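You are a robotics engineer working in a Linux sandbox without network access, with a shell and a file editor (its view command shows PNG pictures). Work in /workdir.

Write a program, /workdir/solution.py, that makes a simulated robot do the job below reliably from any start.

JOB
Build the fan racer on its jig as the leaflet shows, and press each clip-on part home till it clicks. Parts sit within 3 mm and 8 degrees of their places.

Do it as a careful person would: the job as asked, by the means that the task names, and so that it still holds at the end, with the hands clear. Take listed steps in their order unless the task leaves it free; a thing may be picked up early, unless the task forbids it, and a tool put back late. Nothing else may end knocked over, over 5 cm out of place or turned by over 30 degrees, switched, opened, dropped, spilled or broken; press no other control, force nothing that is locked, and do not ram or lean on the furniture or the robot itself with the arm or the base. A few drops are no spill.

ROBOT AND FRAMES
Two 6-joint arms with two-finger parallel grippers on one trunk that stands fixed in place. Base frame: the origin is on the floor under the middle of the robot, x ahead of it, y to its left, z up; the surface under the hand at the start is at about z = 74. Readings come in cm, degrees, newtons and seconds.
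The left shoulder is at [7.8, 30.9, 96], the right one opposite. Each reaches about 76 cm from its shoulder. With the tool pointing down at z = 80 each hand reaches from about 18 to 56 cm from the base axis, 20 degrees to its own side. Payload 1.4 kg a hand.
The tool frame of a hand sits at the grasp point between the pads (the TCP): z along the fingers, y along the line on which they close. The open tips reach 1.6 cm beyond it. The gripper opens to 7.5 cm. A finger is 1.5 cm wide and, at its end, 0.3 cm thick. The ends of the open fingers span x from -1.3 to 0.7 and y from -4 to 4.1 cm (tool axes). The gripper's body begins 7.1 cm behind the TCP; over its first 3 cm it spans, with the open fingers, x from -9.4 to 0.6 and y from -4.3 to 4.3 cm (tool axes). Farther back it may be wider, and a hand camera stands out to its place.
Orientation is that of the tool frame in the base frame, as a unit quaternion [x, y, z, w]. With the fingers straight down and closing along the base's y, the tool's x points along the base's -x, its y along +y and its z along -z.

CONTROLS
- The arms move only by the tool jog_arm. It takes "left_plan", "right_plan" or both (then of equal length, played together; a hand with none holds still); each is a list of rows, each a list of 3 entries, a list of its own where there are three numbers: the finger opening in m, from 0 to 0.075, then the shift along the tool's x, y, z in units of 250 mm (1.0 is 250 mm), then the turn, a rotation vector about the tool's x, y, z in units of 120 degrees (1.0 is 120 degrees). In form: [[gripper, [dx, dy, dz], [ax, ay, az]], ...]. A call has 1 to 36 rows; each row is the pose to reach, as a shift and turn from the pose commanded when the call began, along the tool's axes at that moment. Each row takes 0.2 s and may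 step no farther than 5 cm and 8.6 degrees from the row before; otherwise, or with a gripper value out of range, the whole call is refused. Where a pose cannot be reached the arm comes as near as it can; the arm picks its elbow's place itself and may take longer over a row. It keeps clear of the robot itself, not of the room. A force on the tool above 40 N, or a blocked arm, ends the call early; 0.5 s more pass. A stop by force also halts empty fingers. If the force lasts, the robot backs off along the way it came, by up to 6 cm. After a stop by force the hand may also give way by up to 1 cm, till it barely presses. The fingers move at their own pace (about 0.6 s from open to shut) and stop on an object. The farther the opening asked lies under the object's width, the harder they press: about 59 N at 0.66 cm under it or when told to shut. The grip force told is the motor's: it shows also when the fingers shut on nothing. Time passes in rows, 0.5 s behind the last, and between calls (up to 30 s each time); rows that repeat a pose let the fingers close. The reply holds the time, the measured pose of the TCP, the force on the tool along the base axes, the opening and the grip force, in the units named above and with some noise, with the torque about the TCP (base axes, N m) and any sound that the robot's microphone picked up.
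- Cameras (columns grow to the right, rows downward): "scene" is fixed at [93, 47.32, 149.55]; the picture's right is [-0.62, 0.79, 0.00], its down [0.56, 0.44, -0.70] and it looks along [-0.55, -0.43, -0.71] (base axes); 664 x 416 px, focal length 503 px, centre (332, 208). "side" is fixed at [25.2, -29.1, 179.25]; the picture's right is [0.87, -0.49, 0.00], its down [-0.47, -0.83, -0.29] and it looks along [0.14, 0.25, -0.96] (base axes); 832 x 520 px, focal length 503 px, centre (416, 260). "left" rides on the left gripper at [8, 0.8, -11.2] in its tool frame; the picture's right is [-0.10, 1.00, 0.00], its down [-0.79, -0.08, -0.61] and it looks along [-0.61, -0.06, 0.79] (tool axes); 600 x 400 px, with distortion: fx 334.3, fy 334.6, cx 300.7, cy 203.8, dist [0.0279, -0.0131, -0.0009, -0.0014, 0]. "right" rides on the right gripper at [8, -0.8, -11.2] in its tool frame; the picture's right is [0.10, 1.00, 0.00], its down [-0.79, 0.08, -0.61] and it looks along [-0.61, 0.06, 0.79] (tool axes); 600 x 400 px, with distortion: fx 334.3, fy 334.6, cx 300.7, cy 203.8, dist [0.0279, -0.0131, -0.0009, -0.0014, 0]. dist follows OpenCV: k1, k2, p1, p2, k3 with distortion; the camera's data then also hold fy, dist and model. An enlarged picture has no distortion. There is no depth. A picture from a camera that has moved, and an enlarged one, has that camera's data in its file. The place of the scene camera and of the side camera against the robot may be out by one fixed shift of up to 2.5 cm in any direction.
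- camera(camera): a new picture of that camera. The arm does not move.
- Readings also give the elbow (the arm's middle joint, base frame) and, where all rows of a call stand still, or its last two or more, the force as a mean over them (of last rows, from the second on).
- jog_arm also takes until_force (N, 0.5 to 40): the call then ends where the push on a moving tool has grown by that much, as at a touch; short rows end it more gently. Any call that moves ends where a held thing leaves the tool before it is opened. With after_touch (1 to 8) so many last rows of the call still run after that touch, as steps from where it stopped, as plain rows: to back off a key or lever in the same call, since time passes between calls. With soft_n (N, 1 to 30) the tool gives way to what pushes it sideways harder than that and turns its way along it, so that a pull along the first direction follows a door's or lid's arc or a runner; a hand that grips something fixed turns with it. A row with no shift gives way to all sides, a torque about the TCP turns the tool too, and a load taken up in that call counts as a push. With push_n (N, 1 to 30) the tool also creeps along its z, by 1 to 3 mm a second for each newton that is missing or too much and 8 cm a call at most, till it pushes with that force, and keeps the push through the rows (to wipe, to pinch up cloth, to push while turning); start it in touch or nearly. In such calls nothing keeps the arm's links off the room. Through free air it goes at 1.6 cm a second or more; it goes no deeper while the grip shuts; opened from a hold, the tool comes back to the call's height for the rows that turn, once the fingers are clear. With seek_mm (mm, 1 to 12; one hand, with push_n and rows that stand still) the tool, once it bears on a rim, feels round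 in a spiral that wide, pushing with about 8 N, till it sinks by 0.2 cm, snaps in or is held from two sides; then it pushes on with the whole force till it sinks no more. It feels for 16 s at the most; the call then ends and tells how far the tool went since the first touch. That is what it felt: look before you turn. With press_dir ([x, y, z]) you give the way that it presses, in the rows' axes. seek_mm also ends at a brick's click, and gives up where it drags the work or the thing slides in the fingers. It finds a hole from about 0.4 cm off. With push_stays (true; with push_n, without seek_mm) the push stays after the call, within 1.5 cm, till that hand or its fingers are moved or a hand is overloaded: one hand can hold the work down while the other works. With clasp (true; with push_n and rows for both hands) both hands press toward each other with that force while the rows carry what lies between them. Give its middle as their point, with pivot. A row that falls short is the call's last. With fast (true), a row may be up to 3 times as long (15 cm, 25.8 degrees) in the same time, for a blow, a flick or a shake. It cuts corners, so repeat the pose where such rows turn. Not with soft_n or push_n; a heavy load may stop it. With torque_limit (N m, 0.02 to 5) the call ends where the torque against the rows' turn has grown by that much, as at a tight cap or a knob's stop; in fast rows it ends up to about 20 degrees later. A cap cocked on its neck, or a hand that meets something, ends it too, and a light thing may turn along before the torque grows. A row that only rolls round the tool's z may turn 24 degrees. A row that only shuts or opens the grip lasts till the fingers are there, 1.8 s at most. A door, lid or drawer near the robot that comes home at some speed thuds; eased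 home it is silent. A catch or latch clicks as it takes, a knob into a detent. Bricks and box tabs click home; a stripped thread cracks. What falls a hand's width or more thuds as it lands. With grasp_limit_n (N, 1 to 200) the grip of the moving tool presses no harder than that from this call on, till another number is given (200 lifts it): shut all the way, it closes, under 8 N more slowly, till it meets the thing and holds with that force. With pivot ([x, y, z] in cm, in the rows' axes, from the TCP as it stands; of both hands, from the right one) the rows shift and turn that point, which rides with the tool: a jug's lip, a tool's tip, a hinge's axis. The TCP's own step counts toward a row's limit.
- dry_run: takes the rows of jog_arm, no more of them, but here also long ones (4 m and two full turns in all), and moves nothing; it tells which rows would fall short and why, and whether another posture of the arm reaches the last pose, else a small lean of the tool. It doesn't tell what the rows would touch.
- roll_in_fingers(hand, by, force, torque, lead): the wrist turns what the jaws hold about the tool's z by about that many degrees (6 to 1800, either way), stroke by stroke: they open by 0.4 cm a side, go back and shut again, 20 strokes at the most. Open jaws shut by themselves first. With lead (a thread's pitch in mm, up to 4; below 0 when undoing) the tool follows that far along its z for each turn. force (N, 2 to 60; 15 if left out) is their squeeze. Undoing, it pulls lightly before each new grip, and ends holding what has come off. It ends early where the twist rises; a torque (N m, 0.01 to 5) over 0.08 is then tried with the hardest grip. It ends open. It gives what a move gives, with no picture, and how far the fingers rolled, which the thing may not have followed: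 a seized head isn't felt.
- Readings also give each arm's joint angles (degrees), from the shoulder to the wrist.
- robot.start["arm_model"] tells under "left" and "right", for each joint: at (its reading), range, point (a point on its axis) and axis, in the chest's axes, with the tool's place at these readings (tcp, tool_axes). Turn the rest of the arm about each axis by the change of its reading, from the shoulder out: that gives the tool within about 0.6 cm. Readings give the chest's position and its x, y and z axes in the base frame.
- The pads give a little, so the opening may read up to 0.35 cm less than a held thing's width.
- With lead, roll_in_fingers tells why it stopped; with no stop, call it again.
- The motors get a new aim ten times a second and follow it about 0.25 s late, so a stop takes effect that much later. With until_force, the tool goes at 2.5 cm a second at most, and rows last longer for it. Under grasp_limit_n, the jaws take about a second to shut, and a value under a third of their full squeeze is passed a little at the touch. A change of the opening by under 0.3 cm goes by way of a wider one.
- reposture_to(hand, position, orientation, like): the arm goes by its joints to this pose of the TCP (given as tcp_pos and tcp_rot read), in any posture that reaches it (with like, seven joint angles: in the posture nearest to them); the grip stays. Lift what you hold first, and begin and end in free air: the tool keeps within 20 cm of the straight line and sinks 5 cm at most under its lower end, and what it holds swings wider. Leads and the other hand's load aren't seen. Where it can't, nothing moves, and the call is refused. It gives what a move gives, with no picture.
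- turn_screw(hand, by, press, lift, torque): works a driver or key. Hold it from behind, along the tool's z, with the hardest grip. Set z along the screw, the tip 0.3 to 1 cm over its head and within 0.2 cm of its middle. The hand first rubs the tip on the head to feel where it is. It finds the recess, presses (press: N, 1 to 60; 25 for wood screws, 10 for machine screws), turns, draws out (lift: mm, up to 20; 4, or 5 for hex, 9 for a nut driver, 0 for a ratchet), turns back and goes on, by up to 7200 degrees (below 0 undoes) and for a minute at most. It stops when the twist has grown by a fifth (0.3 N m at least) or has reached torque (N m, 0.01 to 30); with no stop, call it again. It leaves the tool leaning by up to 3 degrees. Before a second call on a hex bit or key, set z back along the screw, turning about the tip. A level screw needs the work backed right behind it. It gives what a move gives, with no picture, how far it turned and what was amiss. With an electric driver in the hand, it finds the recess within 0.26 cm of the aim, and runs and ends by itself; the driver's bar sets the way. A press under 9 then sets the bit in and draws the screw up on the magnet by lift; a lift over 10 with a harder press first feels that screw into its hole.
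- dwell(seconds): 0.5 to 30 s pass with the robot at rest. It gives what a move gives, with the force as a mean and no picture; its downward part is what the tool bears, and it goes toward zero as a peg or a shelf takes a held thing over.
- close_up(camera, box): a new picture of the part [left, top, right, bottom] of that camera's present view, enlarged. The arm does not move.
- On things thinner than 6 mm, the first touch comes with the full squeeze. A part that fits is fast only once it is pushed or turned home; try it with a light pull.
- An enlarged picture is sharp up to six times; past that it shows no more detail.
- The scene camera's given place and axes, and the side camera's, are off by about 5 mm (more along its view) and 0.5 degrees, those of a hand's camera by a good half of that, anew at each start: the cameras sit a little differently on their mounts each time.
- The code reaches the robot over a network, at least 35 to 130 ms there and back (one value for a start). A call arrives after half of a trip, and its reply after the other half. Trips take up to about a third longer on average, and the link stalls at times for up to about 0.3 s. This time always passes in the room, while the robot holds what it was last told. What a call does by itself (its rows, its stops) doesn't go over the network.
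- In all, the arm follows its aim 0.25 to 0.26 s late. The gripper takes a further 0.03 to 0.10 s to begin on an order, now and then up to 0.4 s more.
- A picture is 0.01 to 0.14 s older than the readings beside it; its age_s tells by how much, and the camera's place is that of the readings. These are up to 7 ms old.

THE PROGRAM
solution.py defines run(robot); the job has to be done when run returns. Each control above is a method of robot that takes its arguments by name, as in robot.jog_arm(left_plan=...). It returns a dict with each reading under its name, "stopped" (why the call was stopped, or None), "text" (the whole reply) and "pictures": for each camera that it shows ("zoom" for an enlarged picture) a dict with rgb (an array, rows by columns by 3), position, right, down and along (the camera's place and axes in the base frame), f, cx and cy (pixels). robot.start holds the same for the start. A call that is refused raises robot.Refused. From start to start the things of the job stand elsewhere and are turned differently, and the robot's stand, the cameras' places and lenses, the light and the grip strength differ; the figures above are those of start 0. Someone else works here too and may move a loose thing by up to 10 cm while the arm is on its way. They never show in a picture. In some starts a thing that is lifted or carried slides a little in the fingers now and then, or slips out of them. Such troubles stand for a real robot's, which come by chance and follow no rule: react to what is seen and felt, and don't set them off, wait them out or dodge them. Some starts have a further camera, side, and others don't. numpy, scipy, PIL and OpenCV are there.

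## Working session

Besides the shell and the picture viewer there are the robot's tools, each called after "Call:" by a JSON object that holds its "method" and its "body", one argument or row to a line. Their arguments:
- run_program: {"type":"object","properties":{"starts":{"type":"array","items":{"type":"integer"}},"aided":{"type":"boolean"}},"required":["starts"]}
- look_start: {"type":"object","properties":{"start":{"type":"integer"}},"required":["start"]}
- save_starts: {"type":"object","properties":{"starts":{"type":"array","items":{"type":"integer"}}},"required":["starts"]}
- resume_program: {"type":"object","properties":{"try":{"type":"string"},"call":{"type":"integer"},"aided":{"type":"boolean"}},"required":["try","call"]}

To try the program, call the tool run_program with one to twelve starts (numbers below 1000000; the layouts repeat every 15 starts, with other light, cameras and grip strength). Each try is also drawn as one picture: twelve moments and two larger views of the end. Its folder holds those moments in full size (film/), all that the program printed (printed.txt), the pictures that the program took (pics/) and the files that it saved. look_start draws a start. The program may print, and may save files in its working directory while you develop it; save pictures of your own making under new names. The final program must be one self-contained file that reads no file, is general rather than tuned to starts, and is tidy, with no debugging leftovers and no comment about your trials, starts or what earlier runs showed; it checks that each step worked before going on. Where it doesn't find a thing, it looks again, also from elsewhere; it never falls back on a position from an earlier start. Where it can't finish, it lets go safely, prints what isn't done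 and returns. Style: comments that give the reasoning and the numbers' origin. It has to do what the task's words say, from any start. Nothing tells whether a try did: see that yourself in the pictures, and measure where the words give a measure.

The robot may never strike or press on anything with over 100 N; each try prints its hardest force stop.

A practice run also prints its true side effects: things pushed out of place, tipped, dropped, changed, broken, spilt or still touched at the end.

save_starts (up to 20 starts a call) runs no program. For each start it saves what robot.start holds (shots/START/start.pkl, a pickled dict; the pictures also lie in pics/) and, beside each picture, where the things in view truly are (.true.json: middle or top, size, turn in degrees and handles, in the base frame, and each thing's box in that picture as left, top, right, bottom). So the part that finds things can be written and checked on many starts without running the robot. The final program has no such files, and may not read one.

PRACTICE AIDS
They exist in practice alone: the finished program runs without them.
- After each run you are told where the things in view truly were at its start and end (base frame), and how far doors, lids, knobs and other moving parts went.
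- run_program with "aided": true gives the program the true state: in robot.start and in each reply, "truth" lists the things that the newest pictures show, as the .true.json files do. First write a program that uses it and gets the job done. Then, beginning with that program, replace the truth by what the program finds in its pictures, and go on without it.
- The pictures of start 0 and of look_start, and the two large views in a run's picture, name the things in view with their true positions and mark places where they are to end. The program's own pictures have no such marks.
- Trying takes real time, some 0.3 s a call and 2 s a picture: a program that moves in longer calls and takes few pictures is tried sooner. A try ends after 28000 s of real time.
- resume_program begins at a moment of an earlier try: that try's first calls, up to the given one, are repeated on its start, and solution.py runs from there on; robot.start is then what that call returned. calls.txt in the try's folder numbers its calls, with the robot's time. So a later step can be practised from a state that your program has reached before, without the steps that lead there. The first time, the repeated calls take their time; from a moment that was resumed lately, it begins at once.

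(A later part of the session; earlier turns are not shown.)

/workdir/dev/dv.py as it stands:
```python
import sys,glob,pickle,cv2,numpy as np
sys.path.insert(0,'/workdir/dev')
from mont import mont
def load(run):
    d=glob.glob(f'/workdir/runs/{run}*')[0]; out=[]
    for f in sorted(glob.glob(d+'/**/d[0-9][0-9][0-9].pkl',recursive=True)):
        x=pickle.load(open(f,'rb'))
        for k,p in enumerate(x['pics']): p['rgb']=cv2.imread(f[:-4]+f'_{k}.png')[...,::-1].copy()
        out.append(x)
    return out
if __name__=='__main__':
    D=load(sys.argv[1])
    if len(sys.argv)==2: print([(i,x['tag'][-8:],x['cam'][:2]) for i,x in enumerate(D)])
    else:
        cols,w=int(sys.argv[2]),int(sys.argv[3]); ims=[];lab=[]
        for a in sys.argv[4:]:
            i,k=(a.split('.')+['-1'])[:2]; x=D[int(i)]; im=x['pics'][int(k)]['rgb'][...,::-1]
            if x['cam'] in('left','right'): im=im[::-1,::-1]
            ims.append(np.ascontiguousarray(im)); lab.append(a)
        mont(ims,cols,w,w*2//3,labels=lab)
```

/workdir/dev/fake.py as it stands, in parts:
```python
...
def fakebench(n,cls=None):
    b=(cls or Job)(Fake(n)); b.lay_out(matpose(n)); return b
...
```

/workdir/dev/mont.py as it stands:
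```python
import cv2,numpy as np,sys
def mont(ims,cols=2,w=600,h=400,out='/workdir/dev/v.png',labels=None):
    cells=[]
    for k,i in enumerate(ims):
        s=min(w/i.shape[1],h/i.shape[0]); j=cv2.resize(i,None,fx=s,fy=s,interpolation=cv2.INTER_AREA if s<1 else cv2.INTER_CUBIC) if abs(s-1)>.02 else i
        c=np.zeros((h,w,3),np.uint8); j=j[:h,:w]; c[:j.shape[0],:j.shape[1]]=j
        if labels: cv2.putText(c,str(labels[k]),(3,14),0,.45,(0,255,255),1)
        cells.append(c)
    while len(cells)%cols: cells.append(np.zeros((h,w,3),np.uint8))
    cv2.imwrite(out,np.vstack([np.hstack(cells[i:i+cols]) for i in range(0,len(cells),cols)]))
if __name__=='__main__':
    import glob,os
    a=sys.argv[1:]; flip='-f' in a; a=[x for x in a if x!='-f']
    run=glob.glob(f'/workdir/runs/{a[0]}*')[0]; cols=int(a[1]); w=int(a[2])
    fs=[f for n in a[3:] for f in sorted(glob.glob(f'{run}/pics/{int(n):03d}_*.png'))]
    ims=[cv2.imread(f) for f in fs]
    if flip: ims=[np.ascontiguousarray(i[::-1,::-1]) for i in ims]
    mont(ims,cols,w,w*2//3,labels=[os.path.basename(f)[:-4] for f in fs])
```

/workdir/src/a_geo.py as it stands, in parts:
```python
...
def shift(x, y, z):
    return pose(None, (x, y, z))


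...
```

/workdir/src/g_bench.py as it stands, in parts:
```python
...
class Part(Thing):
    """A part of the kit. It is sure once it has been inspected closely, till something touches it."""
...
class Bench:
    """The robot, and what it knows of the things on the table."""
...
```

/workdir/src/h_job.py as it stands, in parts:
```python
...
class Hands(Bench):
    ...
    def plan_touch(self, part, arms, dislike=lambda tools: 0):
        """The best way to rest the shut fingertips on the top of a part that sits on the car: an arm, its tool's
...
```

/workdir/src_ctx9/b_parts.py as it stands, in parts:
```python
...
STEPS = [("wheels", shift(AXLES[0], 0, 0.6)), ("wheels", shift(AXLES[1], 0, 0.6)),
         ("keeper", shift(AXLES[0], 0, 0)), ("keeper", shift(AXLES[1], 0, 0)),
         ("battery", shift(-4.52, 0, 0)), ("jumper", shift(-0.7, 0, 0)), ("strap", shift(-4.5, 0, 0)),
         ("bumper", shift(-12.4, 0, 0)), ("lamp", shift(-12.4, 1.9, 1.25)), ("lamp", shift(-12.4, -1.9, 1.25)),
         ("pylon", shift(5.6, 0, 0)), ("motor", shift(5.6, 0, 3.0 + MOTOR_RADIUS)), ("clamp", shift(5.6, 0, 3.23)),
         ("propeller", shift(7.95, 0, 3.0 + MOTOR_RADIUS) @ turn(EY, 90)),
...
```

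```bash
cd /workdir && cat src/g_bench.py
```

```text
# ---------------------------------------------------------------------------------------------
# The bench: what is where, and how the hands look and move about on it.
# ---------------------------------------------------------------------------------------------
class Trouble(Exception):
    """A step didn't work; the part has to be looked for again."""


class Part(Thing):
    """A part of the kit. It is sure once it has been inspected closely, till something touches it."""

    def __init__(self, kind, T):
        super().__init__(SHAPES[kind], T, 0)
        self.kind, self.sure, self.step, self.clipped = kind, False, None, False

    @property
    def centre(self):
        return apply(self.node.T, self.shape.middle)


def spread_of(degrees, cm, axes=np.eye(3)):
    both = np.kron(np.eye(2), axes)
    return both @ np.diag(np.r_[rad(np.ones(3) * degrees), np.ones(3) * cm] ** 2) @ both.T


def tool_axes(heading, tilt, roll=0):
    """The tool pointing down, leant outward by tilt along a heading, and rolled."""
    return turn(EZ, heading) @ turn(EY, 180 - tilt) @ turn(EZ, roll)


def hand_model(opening):
    """What the hand hides from its own camera."""
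    return Shape(fingers_model(opening, HIDDEN, 0.1) + [box((-9.4, 0.7), (-4.8, 4.8), (-11, -6.9), HIDDEN, trust=0)])


def leaning(slants, step):
    """Frames whose z points down, straight or at some slants toward headings a step apart, each rolled in many ways."""
    ways = [(0, 0)] + list(product(range(0, 360, step), slants))
    return np.array([tool_axes(heading, slant, roll) for heading, slant in ways for roll in range(0, 360, 20)])


SIGHT_LINES, PRODDING_LINES = leaning((15, 30, 42, 54), 30), leaning((14, 28, 40, 50, 60, 68), 15)
PAST_THE_TIPS = unit([0, -0.15, 1])     # a ray of a hand's camera that passes just beyond the fingertips


class Listener:
    """Stands in for the robot and counts the clips that hold: one snaps as it takes and pops as it lets go."""

    def __init__(self, robot):
        self.robot, self.start, self.refused = robot, robot.start, robot.Refused
        self.snaps = self.clicks = 0

    def __getattr__(self, control):
        def call(**arguments):
            reply = getattr(self.robot, control)(**arguments)
            for line in reply["text"].splitlines():
                if line.startswith("heard"):
                    self.snaps += line.count("snap")
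                    self.clicks += line.count("snap") - line.count("pop")
                    LOG(f" <{line[7:]} {control} t={reply.get('time')}>", end="")  #D
            return reply
        return call


class Bench:
    """The robot, and what it knows of the things on the table."""

    def __init__(self, robot):
        self.robot = Listener(robot)
        self.arms = [Arm(self.robot, side) for side in SIDES]
        self.rng, self.tints = np.random.default_rng(0), dict.fromkeys(SIDES, np.zeros(3))
        self.parts, self.hands, self.lost, self.shunned, self.mapped = [], [], [], [], (None, None)
        self.arm, self.held, self.hold, self.leaflet = self.arms[0], None, None, None

    def lay_out(self, mat):
        """Besides the table there are the beam that bears the arms, and the walls of the room beside it."""
        self.mat, self.car = mat, mat @ CHASSIS_ON_MAT
        self.chassis = Thing(CHASSIS_SHAPE, self.car)
        self.fixed = [Thing(MAT_SHAPE, mat, lines=MAT_LINES), self.chassis]
        self.room = [([box((0, 14), (-42, 42), (0, 91), ROOM)], np.eye(4)),
                     ([box((-70, 70), (s * 62, s * 90), (-70, 70), ROOM) for s in BOTH], mat)]

    @property
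    def things(self):
        return self.fixed + self.parts + self.hands

    def space(self, *without, unknown=()):
        """The heights of all that isn't held. Unknown are places where a part as tall as the guard might stand."""
        solids = [(t.shape, t.node.T) for t in self.things if t not in (*without, self.held)] + self.room
        # The leaflet stands somewhere behind the mat; till it has been seen, all of that side is left alone.
        leaflets = [self.leaflet] if self.leaflet is not None else [self.mat @ shift(19, y, -1.2) for y in (-12, 20)]
        solids += [(LEAFLET_SHAPE, T) for T in leaflets]
        if len(unknown):
            (x0, y0, _), (x1, y1, _) = unknown.min(0), unknown.max(0)
            solids.append(([box((x0 - 2, x1 + 2), (y0 - 2, y1 + 2), (TABLE_Z, MAT_Z + 8.5), ROOM)], np.eye(4)))
        key = np.round([T @ np.r_[shape[0].middle, 1] + T[0] for shape, T in solids], 2).tolist()
        if key != self.mapped[0]:
            self.mapped = key, Space(solids)
        return self.mapped[1]

    # ---- moving

    def check(self, reply):
        if reply["stopped"]:
            raise Trouble(f"the arm was stopped: {reply['stopped']}")

    def way_to(self, arm, goal, space):
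        """The true angles on a swing to a pose, drawn up and in as far as it takes to pass 2 cm clear of everything."""
        start, end = arm.angles, arm.flex.angles(goal)
        load = apply(arm.eye @ self.hold, self.held.shape.hull) if self.held and arm is self.arm else np.zeros((0, 3))
        ramp, best = np.linspace(0, 1, 40)[:, None], None
        for up, fold in ((0, 0), (4, 3), (8, 4), (8, 12), (14, 8), (14, 20), (22, 15), (22, 30), (32, 30), (32, 50)):
            raised = [np.clip(a + (0, -up, fold, (up - fold) / 2, 0, 0), np.minimum(LOWEST, a), np.maximum(HIGHEST, a)) for a in (start, end)]
            corners = [start, *raised, end]
            way = np.vstack([a + (b - a) * ramp[::step] for a, b, step in zip(corners, corners[1:], (3, 1, 3))])
            tools = arm.flex.tool(way)
            carried = load @ tools[:, :3, :3].swapaxes(1, 2) + tools[:, None, :3, 3]
            points = np.concatenate([*gripper_points(tools, max(arm.opening, arm.width), 0), carried], 1)
            steps = np.array([apart(a, b) for a, b in zip(tools, tools[1:])])
            rows = np.r_[0, np.cumsum((steps / (4.2, 7.4)).max(1) + 1e-9)]
            wide, near = space.clearance(points, 6), space.clearance(points, 4)
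            wanted = np.minimum(np.minimum(wide[0] + rows, wide[-1] + rows[-1] - rows), 1.0)
            wrists = tools[:, :3, 3] - tools[:, :3, :3] @ WRIST_TO_TCP - shoulder_of(arm.side)
            short = max((wanted - wide).max(), 3 * (min(near[0], near[-1], 0.5) - near).max(), 17 - norm(wrists[:, :2], axis=1).min())
            if best is None or short < best[0]:
                best = short, way, rows
            if short < 0.2:
                break
        short, way, rows = best
        if short > 1.5: self.log(f"   (way short by {short:.1f})")  #D
        marks = np.r_[np.linspace(0, max(rows[-1] - 0.4, 0), int(rows[-1]) + 2)[1:], rows[-1]]
        return np.array([np.interp(marks, rows, joint) for joint in way.T]).T

    def swing(self, arm, goal, space):
        for _ in range(2):
            self.check(arm.follow(self.way_to(arm, goal, space), rest=1))
            if not arm.astray:
                return
            self.log("   (astray)", arm.joints, inverse(arm.side, arm.aim))  #D
            arm.regain_aim()
        raise Trouble(f"the {arm.side} arm doesn't get where it is sent")

    def park(self, arm, space):
        side = SIDES[arm.side]
        goal = moved(tool_axes(30 * side, 10), (29, 44 * side, 101))
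        if norm(arm.tool[:3, 3] - goal[:3, 3]) > 8:
            self.swing(arm, goal, space)

    def travel(self, arm, goal, space=None):
        """Brings one arm to a pose; the other makes way first."""
        space = space or self.space()
        for other in self.arms:
            if other is not arm:
                self.park(other, space)
        self.arm = arm
        self.swing(arm, goal, space)

    # ---- looking

    def picture(self, camera, view=None, point=None, radius=0):
        """A camera's whole picture, or the part of a view of it that lies within radius of a point."""
        height, width = self.robot.start["pictures"][camera]["rgb"].shape[:2]
        size = np.array([width, height])
        middle, half = size / 2, size / 2
        if view is not None:
            half = half * np.clip(radius * view.f / norm(point - view.eye.T[:3, 3]) / half[1], 1 / 6, 1)
            middle = np.clip(view.pixels(point), half, size - half)
        return self.robot.close_up(camera=camera, box=[int(v) for v in np.r_[middle - half, middle + half]])["pictures"]["zoom"]

    def closer(self, view, point, radius):
        return View(self.picture(self.arm.side, view, point, radius), view.eye, view.tint, view.hand)

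    def expect(self, view):
        """Places the hand's camera, and the part that is held, where the arm's readings put them."""
        arm = self.arm
        view.slopes = arm.flex.slopes(arm.joints, arm.slack, arm.eye[:3, 3])
        view.eye = Node(arm.tool @ arm.eye, spread=view.slopes @ arm.flex.spread @ view.slopes.T)
        if self.held:
            self.held.node = Node(view.eye.T @ self.hold)
        view.tint = mat_tint(view, self.things)

    def hand_view(self):
        """A picture of the hand's camera, with the camera placed by the mat and the chassis in it. Where
        those aren't made out, it isn't locked and stays where the readings put it."""
        arm = self.arm
        picture = self.picture(arm.side)
        arm.note_pose(camera_pose(picture) @ inv(arm.eye_read))
        arm.flex.unsettle(0.04)
        view, spread = View(picture, None, self.tints[arm.side], (hand_model(arm.width), inv(arm.eye))), arm.flex.spread.copy()
        for again in range(3):
            self.expect(view)
            at_point = arm.flex.slopes(arm.joints, arm.slack, 6 * EZ)[3:]
            doubt = np.sqrt(np.trace(at_point @ arm.flex.spread @ at_point.T))
            if doubt > 0.7 or again:
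                align_roughly(view, self.things, self.rng)
                view.tint = mat_tint(view, self.things)
            fit = Fit([view], self.things, (1.2, 0.7, 0.4, 0.2) if doubt > 0.3 or again else (0.5, 0.25))
            # A fit that has gone astray finds under a tenth of the edges. One that is a square of the mat off misses the chassis.
            (lines, line_count, _), (edges, edge_count, _) = fit.support(printed=True), fit.support(self.chassis)
            view.locked = (edges > 0.25 and edge_count > 30) or (lines > 0.2 and line_count > 15 and doubt < 2 and (edges > 0.1 or edge_count < 60))
            if view.locked:
                self.tints[arm.side] = view.tint
                return view
            arm.flex.unsettle(0.3)
        self.log(f"   (unlocked {lines:.2f}/{line_count} {edges:.2f}/{edge_count} doubt {doubt:.1f})", self.shots + 1)  #D
        arm.flex.spread = spread
        self.expect(view)
        return view

    def look(self):
        """A view from where the hand is, which also tells the arm more about itself."""
        view = self.hand_view()
        fit = None  #D
        if view.locked:
            fit = Fit([view], self.things, (0.12,))
            self.arm.flex.learn(view.slopes, view.eye)
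        self.watch(fit, [view])  #D
        view.eye = Node(view.eye.T)
        return view

    def measure(self, part, belief):
        """Measures a lying part anew, from a belief (a node), and returns the share of its edges that were found."""
        view = self.hand_view()
        part.node = belief
        views, weight, part.weight = [view, self.closer(view, part.centre, part.shape.radius + 0.8)], part.weight, 1.0
        fit = Fit(views, self.things, (0.4, 0.2, 0.1, 0.06))
        self.watch(fit, views)  #D
        self.arm.flex.learn(view.slopes, view.eye)
        part.node, part.weight = Node(part.node.T), weight
        return fit.support(part)[0]

    def calibrate(self, arm, space):
        """Looks at the chassis from two postures, and finds the open fingers in the picture, which tells how
        the camera sits on its mount."""
        side, locks = SIDES[arm.side], 0
        for ahead, aside, tilt, roll in ((-8, 8, 12, 0), (-10, 8, 28, 25), (-12, 3, 20, -20), (-9, 12, 10, 40), (-13, 6, 30, 0)):
            self.travel(arm, moved(tool_axes(-10 * side, tilt, roll * side), self.car[:3, 3] + (ahead, aside * side, 13)), space)
            view = self.look()
            locks += view.locked
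            if locks < 2 or not view.locked:
                continue
            view.hand = None
            fingers = Thing(fingers_model(arm.width, BLACK), Node(view.eye.T @ inv(arm.eye), 0.25, 0.3))
            fit = Fit([view], self.things + [fingers], (0.6, 0.35, 0.2, 0.1, 0.06), spacing=4)
            self.log("cal", arm.side, round(fit.support(fingers)[0], 2), arm.flex.values[33:36], arm.flex.values[:6])  #D
            if fit.support(fingers)[0] > 0.3:
                before, arm.eye = arm.eye, inv(fingers.node.T) @ view.eye.T
                arm.flex.values[36:] = gap(arm.flex.mounts()[1] @ before @ inv(arm.eye), np.eye(4))
                return
        if locks < 2:
            raise Trouble(f"the {arm.side} camera doesn't make out the chassis")

    # ---- finding the parts

    def lookouts(self, arm, space, eyes):
        """The tool poses that put a camera's ray past the fingertips along the z of some frames, and their costs."""
        tools = eyes @ pose(aligning(PAST_THE_TIPS, EZ)) @ inv(arm.eye)
        costs = stance_costs(arm, space, tools, WIDEST, 0, 0 * EZ)
        costs[space.clearance(gripper_points(tools, WIDEST, 0)[0], 6) < 0] = np.inf
        return tools, costs

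    def look_at(self, point, radius, earlier):
        """Views a point from close by and aslant, from a side that the earlier views don't show."""
        space, ways, options = self.space(), -SIGHT_LINES[:, :3, 2], []
        dislike = 8 * np.abs(ways[:, 2] - (0.68 if earlier else 0.8))
        dislike += 5 * (space.clearance(point + ways[:, None] * (radius + np.arange(0.5, 12, 0.5))[:, None], 3) < 0)
        for view in earlier:
            dislike += 12 * np.maximum(ways @ unit(view.eye.T[:3, 3] - point) - 0.65, 0)
        for arm, distance in product(self.arms, (19, 23, 28, 34)):
            tools, costs = self.lookouts(arm, space, shift(*point) @ SIGHT_LINES @ shift(0, 0, -distance))
            costs += dislike + distance / 4 + norm(arm.flex.angles(tools) - arm.angles, axis=1) / 80 + (arm is not self.arm)
            options.append((costs.min(), arm, tools[costs.argmin()]))
        cost, arm, tool = min(options, key=lambda option: option[0])
        if not np.isfinite(cost):
            raise Trouble("neither camera gets a sight of it")
        arm.opening = WIDEST
        self.travel(arm, tool, space)
        return self.look()

    def tour(self, space, places):
        """A few pairs of an arm and a tool pose from which the cameras see some places about twice each."""
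        options, sights, prices = [], [], []
        for arm in self.arms:
            eyes = self.rng.choice(SIGHT_LINES, 4000)
            eyes[:, :3, 3] = self.rng.choice(places, 4000) - eyes[:, :3, 2] * self.rng.uniform(24, 34, (4000, 1))
            tools, costs = self.lookouts(arm, space, eyes)
            tools, costs = tools[costs < 5], costs[costs < 5]
            view = View(self.robot.start["pictures"][arm.side], Node(arm.eye))
            grid = view.grid(10).swapaxes(0, 1)
            free = cast(arm.eye[:3, 3], view.rays(grid.reshape(-1, 2)), [(hand_model(0), np.eye(4))])[1] < 0
            free = cv2.erode(np.pad(free.reshape(grid.shape[:2]), 1).astype(np.uint8), np.ones((5, 5)))
            pixels = view.pixels((places - tools[:, None, :3, 3]) @ tools[:, :3, :3])
            cells = np.clip(pixels / 10 + 1, 0, np.array(free.shape) - 1).astype(int)
            rays = (tools @ arm.eye)[:, None, :3, 3] - places
            sharp = np.minimum(30 / norm(rays, axis=-1), 1) ** 2 * (unit(rays)[..., 2] > 0.55)
            options += [(arm, tool) for tool in tools]
            sights.append(free[cells[..., 0], cells[..., 1]] * sharp)
            prices.append(costs)
        sights, prices, need, chosen = np.vstack(sights), np.concatenate(prices), np.ones(len(places)), []
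        while options and len(chosen) < 18 and np.mean(need > 0.2) > 0.02:
            best = (sights @ need / (1 + prices / 8)).argmax()
            chosen.append(options[best])
            need, prices[best] = need * (1 - 0.75 * sights[best]), np.inf
        return sorted(chosen, key=lambda option: (option[0].side, -abs(option[1][1, 3])))

    def places(self, point, reach, ground):
        """A grid of the places within reach of a point, a centimetre over the ground. Nothing lies
        beyond the table's near edge, and the arms reach nothing that is far behind the mat."""
        low, high = apply(self.mat, [(-19.5, -58, 0), (28, 58, 0)])
        xs, ys, _ = (np.arange(max(c - reach, a), min(c + reach, b), 0.5) for c, a, b in zip(np.clip(point, low, high), low, high))
        grid = level_grid(xs, ys, 0.0)
        grid[..., 2] = np.maximum(ground.height(grid), TABLE_Z) + 1
        return grid

    def ground(self):
        """What a loose part may lie on."""
        return Space([(t.shape, t.node.T) for t in self.fixed + [part for part in self.parts if part.step is not None]])

    def missing(self):
        kinds = [kind for kind, _ in STEPS]
        for part in self.parts:
            kinds.remove(part.kind)
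        return kinds

    def forget(self, part):
        self.log("   LOST", part.kind, apply(inv(self.mat), part.centre))  #D
        self.parts.remove(part)
        self.lost.append(part.centre)

    def clues(self, views, but=None):
        """The clues in some views for what isn't known. Loose parts that they show to be gone are forgotten."""
        clues = [Clues(view, self.fixed) for view in views]
        for part in [part for part in self.parts if part is not but and part.step is None and is_gone(clues, part)]:
            self.forget(part)
        known = [part for part in self.parts if part is not but] + ([] if self.leaflet is None else [Thing(LEAFLET_SHAPE, self.leaflet)])
        for clue, thing in product(clues, known):
            clue.cover(thing)
        return clues

    def survey(self, point, reach):
        """Looks over the table within reach of a point for the parts that are missing."""
        ground, views = self.ground(), []
        places = self.places(point, reach, ground)
        likely = places[::6, ::6].reshape(-1, 3)
        likely = likely[(np.abs(apply(inv(self.mat), likely)[:, :2]) < (21, 46)).all(1) | (reach < 30)]
        space = self.space(unknown=likely)
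        for arm, tool in self.tour(space, likely):
            arm.opening = 0.0       # shut fingers hide less
            self.travel(arm, tool, space)
            views.append(self.look())
        clues = self.clues(views)
        if self.leaflet is None and reach > 30:
            self.leaflet = find_leaflet(clues, self.mat)
            clues = self.clues(views)
        found = identify(clues, places, self.missing(), ground, self.rng, self.shunned) if clues else []
        self.log(f"survey {reach}: {len(views)} views", "" if reach > 30 else [(k, (inv(self.mat) @ T)[:2, 3].round().tolist()) for k, T in found], end=" ")  #D
        self.parts += [Part(kind, T) for kind, T in found]
        self.log("missing", self.missing())  #D

    def inspect(self, part):
        """Finds out just how a part lies, from as many sides as it takes; it is forgotten if it isn't there."""
        views, close, verdict, ground = [], [], None, self.ground()
        centre, radius = part.centre, part.shape.radius
        for count in range(1, 7):
            views.append(self.look_at(centre, radius, views))
            close.append(self.closer(views[-1], centre, radius + 1.5))
            self.watch(None, close[-1:], 1)  #D
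            if count < 2:
                continue
            clues = self.clues(views, but=part)
            searches = [Search(part.kind, clues, patch, ground, self.rng)
                        for patch in patches(clues, self.places(centre, 4 + radius / 2, ground), KINDS[part.kind].paint)]
            search = max(searches, key=lambda s: s.merit, default=None)
            if search is None or search.share < 0.08:
                break
            verdict = Verdict(search, close, [Thing(t.shape, t.node.T, 0) for t in self.things if t is not part])
            found = apply(verdict.T if verdict.support > 0.2 else search.poses[0], part.shape.middle)
            # A close-up that was aimed beside the part shows too little of it.
            centred, centre = norm(found - centre) < 2 or count > 2, found
            if verdict.support > 0.28 and verdict.margin > 0.04 and centred or count > 3 and verdict.support < 0.2:
                break
        self.log(f" inspect {part.kind} {count} views", verdict and f"sup {verdict.support:.2f} margin {verdict.margin:.2f} at {apply(inv(self.mat), centre).round(1)} tilt {deg(np.arccos(min(verdict.T[2, 2], 1))):.0f}", self.shots)  #D
        if verdict is None or verdict.support < 0.2:
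            self.shunned += [(part.kind, centre)] * (verdict is not None)
            self.forget(part)
            raise Trouble(f"the {part.kind} isn't where it was thought to be")
        part.node, part.sure = Node(verdict.T), True
```

```bash
cd /workdir && cat dev/t41.py dev/fake.py dev/lib.py dev/t37.py dev/lg.py dev/lgx.sh dev/w.py; cat src/b_models.py
```

```text
exec(open('dev/lib.py').read()); exec(open('dev/fake.py').read())
s=int(sys.argv[1]); step=int(sys.argv[2])
b=fakebench(s); M=b.mat; b.leaflet=M@shift(21,0,-1.2)
for k in range(step):
    p=Part(STEPS[k][0],b.car@STEPS[k][1]); p.step=k; b.parts.append(p)
p=Part(STEPS[step][0],M@shift(-6,-5,2)@turn(EZ,-90)); b.parts.append(p)
r=b.route(p,b.car@STEPS[step][1]); g=r.grasps
for arm,c in r.seating.items():
    seen=set()
    for i in np.argsort(c)[:600]:
        if not np.isfinite(c[i]) or (round(g.width[i],1),g.family[i]) in seen or sum(w==round(g.width[i],1) for w,_ in seen)>2: continue
        seen.add((round(g.width[i],1),g.family[i])); T=g.tool[i]
        _,spin,room=r.seats(arm,g.tool[[i]],g.width[[i]],g.touch[[i]])
        print(arm.side,'cost %.1f w %.2f weak %.1f room %.1f'%(c[i],g.width[i],g.weakness[i],room.item()),'tips',apply(T,[(.6,0,TIP),(-.58,0,TIP)]).round(2).tolist(),'z',T[:3,2].round(2),'J',arm.flex.angles(r.seat@r.kind.spins[spin.item()]@T).round())
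class Fake:
    Refused=KeyError
    def __init__(s,n): s.start=pickle.load(open(f'/workdir/shots/{n}/start.pkl','rb'))
def fakebench(n,cls=None):
    b=(cls or Job)(Fake(n)); b.lay_out(matpose(n)); return b
def teleport(arm,T): arm.joints=arm.flex.angles(T)
import os
os.environ['OMP_NUM_THREADS']=os.environ['OPENBLAS_NUM_THREADS']='1'
import sys,pickle,json,glob
sys.path.insert(0,'/workdir/dev')
for f in sorted(glob.glob('/workdir/src/*.py')): exec(compile(open(f).read(),f,'exec'))
from dv import load
from mont import mont
np.set_printoptions(suppress=True,precision=3,linewidth=170)
def meas(r,side): return pose(Rotation.from_quat(r[side+'_tcp_rot']).as_matrix(),r[side+'_tcp_pos'])
def draw(view,fit,scale=1,flip=None,crop=None):
    im=np.clip(view.rgb[...,::-1],0,255).astype(np.uint8)
    if scale!=1: im=cv2.resize(im,None,fx=scale,fy=scale,interpolation=cv2.INTER_CUBIC)
    im=np.ascontiguousarray(im)
    for m in (fit.marks if fit else []):
        if m.view is view:
            px=view.pixels(apply(m.thing.node.T,m.points))*scale
            for p,a in zip(px,m.agreed):
                c=(0,255,0) if a>.4 else (0,255,255) if a>.1 else (0,0,255)
                cv2.circle(im,tuple(np.round((p-.5)*8).astype(int)),5 if scale<1.5 else 8,c,-1,cv2.LINE_AA,3)
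    if crop is not None:
        c=(np.array(crop)*scale).astype(int); im=im[max(0,c[1]):c[3],max(0,c[0]):c[2]]
    if (view.hand is not None) if flip is None else flip: im=np.ascontiguousarray(im[::-1,::-1])
    return im
def truths(s):
    seen={}
    for f in glob.glob(f'/workdir/shots/{s%15}/pics/*.true.json'):
        for t in json.load(open(f))['things']: seen[(t['name'],tuple(t['centre']))]=t
    return [t for k,t in sorted(seen.items())]
def matpose(s):
    g=[t for t in truths(s) if t['name']=='fan guard'][0]['centre']; return shift(g[0]+.48,g[1]+21.98,75.2)
def kindof(name): return 'wheels' if 'wheel' in name else name.split()[-1]
def tpose(t,M=None):
    k=kindof(t['name'])
    if k=='motor': return M@shift(10.0,-30.37,1.38)@turn(EZ,-90)
    if k=='propeller': return M@shift(.5,-30.47,1.0)@turn(EZ,-90)
    mid=SHAPES[k].middle
    T=shift(*t['centre'])@turn(EZ,t['yaw'])@shift(*-mid)
    if k!='wheels' and t['tilt']==0: T[2,3]=t['foot_top_z'][0]
    return T
def oldfingers(w):
    L=[]
    for s in(-1,1):
        for prof in ([(1.6,-.6,.3),(-1.1,-3.4,.75)],[(-1.1,-3.4,.75),(-6.,-8.5,2.9),(-7.5,-9.4,2.9)]):
            L.append(Piece([(x,s*(w/2+y),z) for z,xb,t in prof for x in(xb,.65) for y in(0,t)],HIDDEN,.12,0))
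    return L+[box((-9.4,.7),(-4.8,4.8),(-11,-6.9),HIDDEN,trust=0)]
def mkviews(x,cm=1.,degrees=4):
    cam=x['cam']; T=camera_pose(x['pics'][0]); eye=Node(T,cm,degrees); hand=None
    if cam in('left','right'): hand=(oldfingers(x['r'][cam+'_width']),inv(T)@meas(x['r'],cam))
    return [View(p,eye,hand=hand) for p in x['pics']]
def trueworld(s):
    M=matpose(s); th=[Thing(MAT_SHAPE,M,lines=MAT_LINES),Thing(CHASSIS_SHAPE,M@CHASSIS_ON_MAT)]
    for t in truths(s):
        k=kindof(t['name'])
        if t['tilt']==0 or k=='motor': th.append(Thing(SHAPES[k],tpose(t,M),.7))
    return th
rng=np.random.default_rng(0)
def locate(V,th,fine=True):
    t=mat_tint(V[0].rgb)
    for v in V: v.tint=np.r_[t,0]
    align_roughly(V[0],th,rng); f=Fit(V[:1],th,(1.2,.7,.4,.25))
    if fine: f=Fit(V,th,(.25,.12,.08))
    return f
exec(open('dev/lib.py').read()); exec(open('dev/fake.py').read())
W={**pickle.load(open('dev/founda.pkl','rb')),**pickle.load(open('dev/foundb.pkl','rb'))}
D=pickle.load(open('dev/riva.pkl','rb'))+pickle.load(open('dev/rivb.pkl','rb')); exec(open('dev/sv.py').read())
Bench.log=staticmethod(lambda *a,**k:None); G=cache(Grasps)
for s in map(int,sys.argv[1:]):
    b=fakebench(s); b.grasps_of=G; M=b.mat; t0=time.time(); out=[]
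    b.leaflet=M@W[s][0] if s in W else M@shift(21,0,-1.2); g=b.ground()
    for t in truths(s):
        k=kindof(t['name']); T=tpose(t,M)
        if t['tilt'] and k not in('motor','propeller') and s in W:
            T=min((M@X for kk,X in W[s][1] if kk==k),key=lambda X:norm(X[:3,3]-T[:3,3])); d=data(s)
            for ss,kk,R,_ in D:
                if ss==s and kk==k:
                    r=max(R,key=lambda r:r['A']-.15*r['N']); X=inv(d['D'])@r['T']
                    if norm(X[:3,3]-T[:3,3])<4: T=X
            if (s,k)==(10,'strap'): T=shift(*t['centre'])@turn(EZ,3)@turn(EY,90)@shift(0,0,-1.07)
        elif t['tilt'] and k not in('motor','propeller'): T=moved(T,-g.clearance(apply(T,SHAPES[k].hull),0)*EZ)
        b.parts.append(Part(k,KINDS[k].righted(T))); b.parts[-1].sure=True
    for step,(k,_) in enumerate(STEPS):
        o=''; t1=time.time()
        for hop in range(5):
            seat=b.seat(step); c=[p for p in b.parts if p.kind==k and p.step is None]
            part=min(c,key=lambda p:b.route(p,seat).start[0]) if len(c)>1 else c[0]; route=b.route(part,seat); mine=part
            r2=b.put_aside(route)
            if r2: o+='(%.0f %s aside)'%(route.start[0],r2.part.kind); route=r2; part=r2.part
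            cost,arm,n=route.start; o+='%s%.0f'%(arm.side[0],cost)
            if not np.isfinite(cost):
                o+='!!(take %.0f seat %.0f)'%tuple(min(c.min() for c in x.values()) for x in(route.taking,route.seating))
                T=part.node.T; ce=part.centre; op=[]
                for dg in (15,-15,30,-30):
                    part.node=Node(shift(*ce)@turn(EZ,dg)@shift(*-ce)@T); op.append((b.route(part,seat).start[0]+abs(dg)/5,part.node))
                o+=str([round(c) if c<1e9 else None for c,_ in op]); c,part.node=min(op,key=lambda x:x[0])
                if c<1e9: continue
                break
            if k in('motor','battery'): o+='w%.1f'%route.grasps.width[n]
            goal,fin=route.goal(arm,route.grasps.tool[n],n)
            if fin: break
            o+='>' if goal[2,2]>.999 else '>t%.0f>'%deg(np.arccos(goal[2,2]))
            down=resting(part.shape,-goal[2,:3]) if goal[2,2]<.999 else -EZ; T=pose(aligning(goal[:3,:3]@down,-EZ)@goal[:3,:3],goal[:3,3]); T[2,3]+=MAT_Z-apply(T,part.shape.hull)[:,2].min(); part.node=Node(T)
        mine.node,mine.step=Node(seat),step; out.append(k[:4]+':'+o+('[%.0fs]'%(time.time()-t1) if time.time()-t1>9 else ''))
    print(s,'x%.0f'%b.car[0,3],'%.0fs'%(time.time()-t0),*out,flush=True)
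import sys,re,glob
# lg.py RUN [from_step [to_step [maxlines]]] : compact log
a=sys.argv[1:]; t=open(f'/workdir/runs/{a[0]}/log.txt').read()
lo,hi,mx=(int(x) for x in (a[1:]+['-1','99','60'][len(a)-1:]))
t=re.sub(r' jog_arm t=[\d.]+','',t); t=re.sub(r' h0\.[3-9]\d','',t); t=t.replace('  in [0. 0.]',' in').replace('0.','.').replace('-.00','0').replace('.00','0')
t=re.sub(r'TROUBLE the ','TR ',t); t=re.sub(r' room [\d.]+','',t)
step=-1; n=0
for l in t.splitlines():
    m=re.match(r'.*STEP (\d+)',l)
    if m: step=int(m[1])
    if lo<=step<=hi:
        n+=1
        if n<=mx: print(l)
#!/bin/sh
python3 dev/lg.py "$@" | sed -E -e 's/ believed [-.,0-9]* TRUE.*//' -e 's/ TRUE.*//' -e 's/ cpu=[0-9]+//' | cut -c1-${W:-230}
import sys,glob,cv2
sys.path.insert(0,'/workdir/dev'); from mont import mont
a=sys.argv[1:]; d=f'/workdir/runs/{a[0]}'; cols,w=int(a[1]),int(a[2]); ims=[]
for x in a[3:]:
    n,k=(x.split('.')+['1'])[:2]; f=glob.glob(f'{d}/**/w{int(n):03d}_{k}.jpg',recursive=True) or glob.glob(f'{d}/**/w{int(n):03d}_0.jpg',recursive=True)
    ims.append(cv2.imread(f[0]))
mont(ims,cols,w,w*2//3,labels=a[3:])

# ---------------------------------------------------------------------------------------------
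# Models
# ---------------------------------------------------------------------------------------------
# Each paint's usual tone in the pictures (log red/green, log blue/green, log brightness), and how much
# each of the three varies with light and shade.
PAINTS = dict(
    MAT=((-0.23, -0.19, 4.32), (0.05, 0.04, 0.35)), WOOD=((0.17, -0.29, 4.86), (0.07, 0.09, 0.4)),
    BOARD=((0.25, -0.38, 4.1), (0.07, 0.07, 0.6)), WHITE=((0.05, -0.08, 5.05), (0.05, 0.05, 0.4)),
    LABEL=((0.08, -0.16, 5.1), (0.05, 0.05, 0.4)), COPPER=((0.54, -0.46, 4.3), (0.1, 0.1, 0.4)),
    BRASS=((0.2, -0.45, 4.5), (0.07, 0.12, 0.4)), BLACK=((0.0, -0.04, 3.7), (0.07, 0.06, 0.55)),
    BLUE=((-0.41, 0.38, 4.45), (0.12, 0.07, 0.45)), ORANGE=((0.65, -0.73, 4.3), (0.1, 0.18, 0.45)),
    RED=((0.99, -0.15, 4.15), (0.17, 0.08, 0.5)), YELLOW=((0.2, -1.12, 4.7), (0.05, 0.22, 0.35)),
    PINK=((0.48, 0.07, 4.9), (0.1, 0.05, 0.35)), STEEL=((-0.02, -0.04, 4.65), (0.07, 0.06, 0.45)),
    CHROME=((-0.2, -0.2, 4.05), (0.18, 0.1, 0.5)), PRINT=((-0.22, 0.18, 4.55), (0.24, 0.19, 0.5)),
    HOLE=((0.9, -0.2, 3.2), (0.3, 0.2, 0.4)), HIDDEN=((0.03, -0.07, 3.8), (0.07, 0.07, 0.55)),
    ROOM=((0.05, -0.08, 4.6), (0.25, 0.25, 0.9)))
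(MAT, WOOD, BOARD, WHITE, LABEL, COPPER, BRASS, BLACK, BLUE, ORANGE, RED, YELLOW, PINK, STEEL, CHROME, PRINT,
 HOLE, HIDDEN, ROOM) = range(len(PAINTS))
TONES, PLAY = np.array(list(PAINTS.values())).swapaxes(0, 1)

# All sizes below were measured by fitting these shapes to close views of the kit. A part's frame is the
# one it has on the car: x toward the rear, z up, the origin in the middle of its underside.
BOTH = (-1, 1)
TABLE_Z, MAT_Z, PLATE_Z = 74.0, 75.2, 76.6
MAT_HALF = np.array([15.95, 36.9])
AXLES = (-9.0, 2.0)
WHEEL, MOTOR_RADIUS, GUARD_MIDDLE = 1.86, 1.38, 4.39


def peg(x, y, paint=WHITE, z=0.0, tall=0.8):
    return lathe([(z, 0.245), (z + tall - 0.18, 0.245), (z + tall, 0.12)], 2, (x, y, 0), paint, 12)


def wall(inner, out, thick, tall, axis, span, paint, lip=0.17, slope=0.23):
    """An upright wall whose inner top edge is chamfered; out is 1 or -1, tall its two heights."""
    foot, top = tall
    section = ((0, foot), (thick, foot), (thick, top), (thick - lip, top), (0, top - slope))
    return prism([(inner + out * u, z) for u, z in section], axis, span, paint)


def mat_model():
    """The mat on the table, with its label and the kit's wooden holders. The origin is the middle of its top."""
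    xs, ys = np.outer(MAT_HALF, BOTH)
    pieces = [box(xs, ys, (-0.03, 0), MAT), box(xs, ys, (-1.2, -0.03), BOARD, trust=0),
              box((-15.54, -13.55), (-7.45, 7.45), (-0.02, 0.005), LABEL),
              box((-19, 62), (-62, 62), (-3, -1.2), WOOD, trust=0),
              lathe([(0, 0.42), (1.0, 0.42)], 2, (0.5, -30.47, 0), BOARD, 10, trust=0),
              *(box((x - 0.22, x + 0.22), (-31.85, -28.75), (0, 0.4), BOARD, trust=0) for x in (8.8, 11.2)),
              *(lathe([(0, 0.25), (0.8, 0.25)], 2, (-9.95, y, 0), BOARD, 8, trust=0) for y in (-27.45, -28.5))]
    return pieces + [box((4.74, 12.3), (y - 0.21, y + 0.21), (0, 0.37), BOARD, trust=0.5) for y in (21.21, 23.73, 29.74, 32.28)]


def chassis_model():
    """The chassis on its jig. The origin is the middle of the plate's top."""
    pieces = [slab(13.42, 2.41, 0.53, (-0.58, 0), WHITE, 0.04), box((-14, 14), (-2.4, 2.4), (-1.4, -0.58), BOARD, trust=0.3)]
    pieces += [peg(x, 0) for x in (4.6, 6.6, 11.5, 12.55)]
    for s in BOTH:
        pieces.append(box((s * 13.45, s * 14.02), (-1.61, 1.61), (-0.58, -0.17), BOARD, 0.03, 0.5))
        pieces += [box((x - 0.9, x + 0.9), (s * 2.44, s * 3.0), (-1.4, -0.17), BOARD, 0.03, 0.5) for x in (-3.7, 7.8)]
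        pieces += [peg(-12.4, s * 0.9), peg(-4.5, s * 1.93), peg(-0.7, s * 0.7, BRASS), peg(10, s * 2.0)]
        pieces.append(box((-2.03, 4.39), (s * 0.51, s * 0.89), (-0.1, 0.005), COPPER))
        for a in AXLES:
            pieces += [peg(a + s * 0.9, 0), box((a - 0.18, a + 0.18), (s * 1.7, s * 2.31), (0, 0.44), WHITE)]
            pieces += [wall(a + t * 0.18, t, 0.48, (0, 1.2), 1, (s * 1.7, s * 2.31), WHITE, 0.23, 0.36) for t in BOTH]
        end = -4.525 + s * 2.475     # the battery's bay
        pieces.append(wall(end, s, 0.31, (0, 0.7), 1, (-1.35, 1.35), WHITE))
        pieces += [wall(t * 1.35, t, 0.31, (0, 0.7), 0, (end + s * 0.31, end - s * 0.6), WHITE) for t in BOTH]
    return pieces


def wheels_model():
    """Its origin is the middle of the axle."""
    tyres = [lathe([(s * 2.61, WHEEL), (s * 3.47, WHEEL)], 1, (0, 0, 0), BLACK, 24) for s in BOTH]
    return tyres + [lathe([(-2.61, 0.15), (2.61, 0.15)], 1, (0, 0, 0), STEEL, 10)]


def battery_model():
    top, inside = (1.56, 1.684), (-1.29, 1.29)
    return [box((-2.43, 2.11), (-1.32, 1.32), (0, 1.68), PRINT, 0.1),
            box((-2.4, -1.11), inside, top, WHITE, 0.05), box((1.67, 2.08), inside, top, WHITE, 0.05),
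            box((2, 2.114), (-1.22, 1.22), (0.1, 1.58), BLACK, trust=0),
            box((-2.434, -2.3), (-1.22, 1.22), (0.1, 1.58), CHROME, trust=0),
            *(lathe([(2.11, r), (2.44, r)], 0, (0, y, 0.84), STEEL, 8, 0.2) for y, r in ((-0.65, 0.27), (0.65, 0.37)))]


def bridge(half_x, half_y, tall, inner, under, paint):
    """A bar on two legs."""
    xs = (-half_x, half_x)
    legs = [box(xs, (s * inner, s * half_y), (0, under + 0.1), paint, 0.05) for s in BOTH]
    return [box(xs, (-half_y, half_y), (under, tall), paint, 0.05)] + legs


def keeper_model():
    legs = [box((s * 0.25, s * 1.395), (-1.4, 1.4), (0, 0.95), BLUE, 0.06) for s in BOTH]
    return [box((-1.395, 1.395), (-1.4, 1.4), (0.85, 1.49), BLUE, 0.06)] + legs


def jumper_model():
    """Only the two holes in its underside tell that from its top."""
    holes = [lathe([(-0.005, 0.28), (0.02, 0.28)], 2, (0, s * 0.7, 0), HOLE, 10) for s in BOTH]
    return [slab(0.7, 1.3, 0.35, (0, 1.97), RED, 0.1)] + holes


def bumper_model():
    return [slab(1.2, 2.89, 0.82, (0, 1.25), ORANGE, 0.06)] + [peg(0, s * 1.9, ORANGE, 1.25, 0.75) for s in BOTH]


def lamp_model():
    dome = [(0.95, 0.71), (1.26, 0.7), (1.6, 0.59), (1.78, 0.33)]
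    return [lathe([(0, 0.75), (0.95, 0.75)], 2, (0, 0, 0), CHROME), lathe(dome, 2, (0, 0, 0), YELLOW, smooth=True)]


def pylon_model():
    """The tray's front wall is the lower one, to let the motor's tabs pass."""
    pieces = [slab(1.8, 1.29, 0.25, (0, 1.15), ORANGE, 0.06, facets=2),
              box((-1.17, 1.17), (-0.84, 0.84), (1.05, 2.7), ORANGE, 0.08), box((-2.26, 2.26), (-1.74, 1.74), (2.63, 3.0), ORANGE)]
    for s, height in zip(BOTH, (3.3, 3.72)):
        pieces += [wall(s * 1.43, s, 0.31, (3.0, 4.0), 0, (-2.26, 2.26), ORANGE),
                   wall(s * 1.95, s, 0.31, (3.0, height), 1, (-1.43, 1.43), ORANGE, slope=0.2),
                   box((-1.22, 1.22), (s * 1.74, s * 2.1), (2.9, 3.25), ORANGE, trust=0.3)]
        pieces += [wall(t * 0.93, t, 0.29, (3.25, 4.0), 1, (s * 1.74, s * 2.1), ORANGE, 0.1) for t in BOTH]
    return pieces


def motor_model():
    """Its origin is the middle of the can; the shaft points along x."""
    r, at = MOTOR_RADIUS, (0, 0, 0)
    return [lathe([(-1.885, r - 0.06), (-1.825, r), (1.825, r), (1.885, r - 0.06)], 0, at, STEEL, 24),
            lathe([(-2.16, 0.49), (2.14, 0.49)], 0, at, STEEL, 12), lathe([(2.14, 0.115), (3.3, 0.115)], 0, at, STEEL, 10),
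            *(box((-2.48, -1.885), (-0.17, 0.17), (s * 0.76, s * 0.8), BRASS) for s in BOTH)]


def propeller_model():
    """Its z runs along the hub, from the mouth of the hole to the nose. A station of a blade is its
    radius, its two edges and their heights."""
    stations = ((0.4, 0.5, -0.4, 0.88, 0.2), (1.0, 1.04, -0.77, 0.9, 0.12), (1.6, 1.3, -0.96, 0.89, 0.12),
                (2.2, 1.35, -1.0, 0.87, 0.14), (2.8, 1.16, -0.8, 0.79, 0.2), (3.39, 0.7, -0.23, 0.65, 0.38))
    rims = np.array([[(r, y, z + skin) for y, z in ((a, za), (b, zb)) for skin in (-0.03, 0.03)] for r, a, b, za, zb in stations])
    blades = [Piece(apply(turn(EZ, angle), rims[k:k + 2].reshape(-1, 3)), PINK, smooth=True)
              for angle in (63.3, 183.3, 303.3) for k in range(len(rims) - 1)]
    return [lathe([(0, 0.6), (0.9, 0.56), (1.0, 0.45)], 2, (0, 0, 0), PINK, 14)] + blades


def guard_model():
    """The spokes lie toward its rear."""
    def ring(radii, xs, count, trust):
        fair, step = 2 / (1 + np.cos(np.pi / count)), 2 * np.pi / count
        return [prism([(fair * r * np.sin(a), GUARD_MIDDLE - fair * r * np.cos(a)) for r in radii for a in (k * step, (k + 1) * step)],
                      0, xs, BLACK, trust=trust) for k in range(count)]

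    rear = (0.1, 0.39)
    spoke = np.array([(0, r, w) for r in (0.95, 3.72) for w in (-0.09, 0.09)])
    spokes = [prism(apply(turn(EX, 60 * k), spoke)[:, 1:] + (0, GUARD_MIDDLE), 0, rear, BLACK, trust=0.7) for k in range(6)]
    rings = ring((3.71, 3.97), (-0.59, 0.59), 24, 1) + ring((2.17, 2.37), rear, 14, 0.5) + ring((0.72, 0.96), rear, 8, 0.5)
    return [box((-0.59, 0.59), (-2.41, 2.41), (0, 1.1), BLACK, 0.04)] + rings + spokes


def fin_model():
    blade = [(-0.9, 1.1), (0.9, 1.1), (2.38, 3.4), (2.38, 7.25), (0.35, 7.25), (-0.9, 4.37)]
    return [slab(1.06, 0.8, 0.32, (0, 1.15), ORANGE, 0.06, facets=2), prism(blade, 1, (-0.1, 0.1), ORANGE)]


SHAPES = {kind: Shape(pieces) for kind, pieces in dict(
    wheels=wheels_model(), keeper=keeper_model(), battery=battery_model(), bumper=bumper_model(), lamp=lamp_model(),
    jumper=jumper_model(), strap=bridge(0.8, 2.41, 2.15, 1.46, 1.8, BLACK), pylon=pylon_model(), motor=motor_model(),
    clamp=bridge(0.9, 2.1, 2.97, 1.76, 2.67, BLUE), propeller=propeller_model(), guard=guard_model(), fin=fin_model()).items()}
# To the fingers, the motor's two tabs are one broad stub.
FELT_SHAPES = dict(SHAPES, motor=Shape(motor_model() + [lathe([(-2.48, 1.1), (-1.885, 1.1)], 0, (0, 0, 0), BRASS)]))
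MAT_SHAPE, CHASSIS_SHAPE = Shape(mat_model()), Shape(chassis_model())
# The leaflet is an A3 sheet that leans back by 1 in 2. Its origin is the middle of its foot.
LEAFLET_SHAPE = Shape([prism([(0, 0), (13.4, 26.8), (14, 0)], 1, (-21, 21), ROOM, trust=0)])
MAT_LINES = np.array([[(x, -36, 0), (x, 36, 0)] for x in range(-15, 16, 5)] + [[(-15, y, 0), (15, y, 0)] for y in range(-35, 36, 5)], float)
CHASSIS_ON_MAT = shift(4.52, 0.02, PLATE_Z - MAT_Z) @ turn(EZ, -90)

# A finger's sections from its tip back: z, the x of its slanting edge, and how far its inner and its
# outer face lie outside the opening. Its straight edge is at x = 0.6.
TIP = 1.6
FINGER = np.array([(TIP, -0.58, 0.01, 0.31), (-1.08, -3.0, 0.09, 0.78), (-5, -6.7, 0.45, 2.38), (-7.2, -9.4, 0.6, 2.9)])
BACK = unit([-0.35, 0, -1])     # along the middle of the fingers' wedge: drawn back this way, both edges gain room


def fingers_model(opening, paint, grown=0.0):
    r = 0.06
    sections = [[(x, opening / 2 + y, min(z, TIP - r)) for x in (back + r, 0.6 - r) for y in (inner + r, outer - r)]
                for z, back, inner, outer in FINGER]
    return Shape(Piece(np.vstack(sections[k:k + 2]) * (1, s, 1), paint, r + grown, trust=k < 2, smooth=True) for s in BOTH for k in range(3))
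```

```bash
cd /workdir && cat > dev/t43.py <<'E'
exec(open('dev/lib.py').read()); exec(open('dev/fake.py').read())
Bench.log=staticmethod(lambda *a,**k:print(*a,**k))
for s in map(int,sys.argv[1:]):
    b=fakebench(s); M=b.mat; b.leaflet=M@shift(21,0,-1.2)
    print('layout',s,b.car[:2,3].round())
    def upto(n):
        b.parts=[]
        for k in range(n+1):
            p=Part(STEPS[k][0],b.car@STEPS[k][1]); p.step=k; b.parts.append(p)
    for n,ks in ((3,[2,3]),(6,[5,6]),(9,[7,8,9]),(10,[10]),(12,[10,12]),(13,[10,12,13]),(15,[10,12,13,14,15])):
        upto(n); print(' upto',n,end='')
        for k in ks:
            t0=time.time(); r=b.plan_touch(b.parts[k],b.arms)
            print(' NONE '+STEPS[k][0] if not r else '',"[%.1fs]"%(time.time()-t0),end='')
        print()
E
python3 dev/t43.py 2 3 11 2>&1 | sed -e 's/touch //g' -e 's/ 0\./ ./g' -e 's/-0\./-./g'
```

```text
layout 2 [50.  .]
 upto 3Traceback (most recent call last):
  File "/workdir/dev/t43.py", line 13, in <module>
    t0=time.time(); r=b.plan_touch(b.parts[k],b.arms)
                      ~~~~~~~~~~~~^^^^^^^^^^^^^^^^^^^
  File "/workdir/src/h_job.py", line 223, in plan_touch
    tools, points, costs = touches(part.shape, T[:3, :3].T @ axes)
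                           ~~~~~~~^^^^^^^^^^^^^^^^^^^^^^^^^^^^^^^^
  File "/workdir/src/e_plan.py", line 161, in touches
    lifts = top[rows[:, None], columns] - points[:, 2]
            ~~~^^^^^^^^^^^^^^^^^^^^^^^^
IndexError: index 481 is out of bounds for axis 0 with size 480
```

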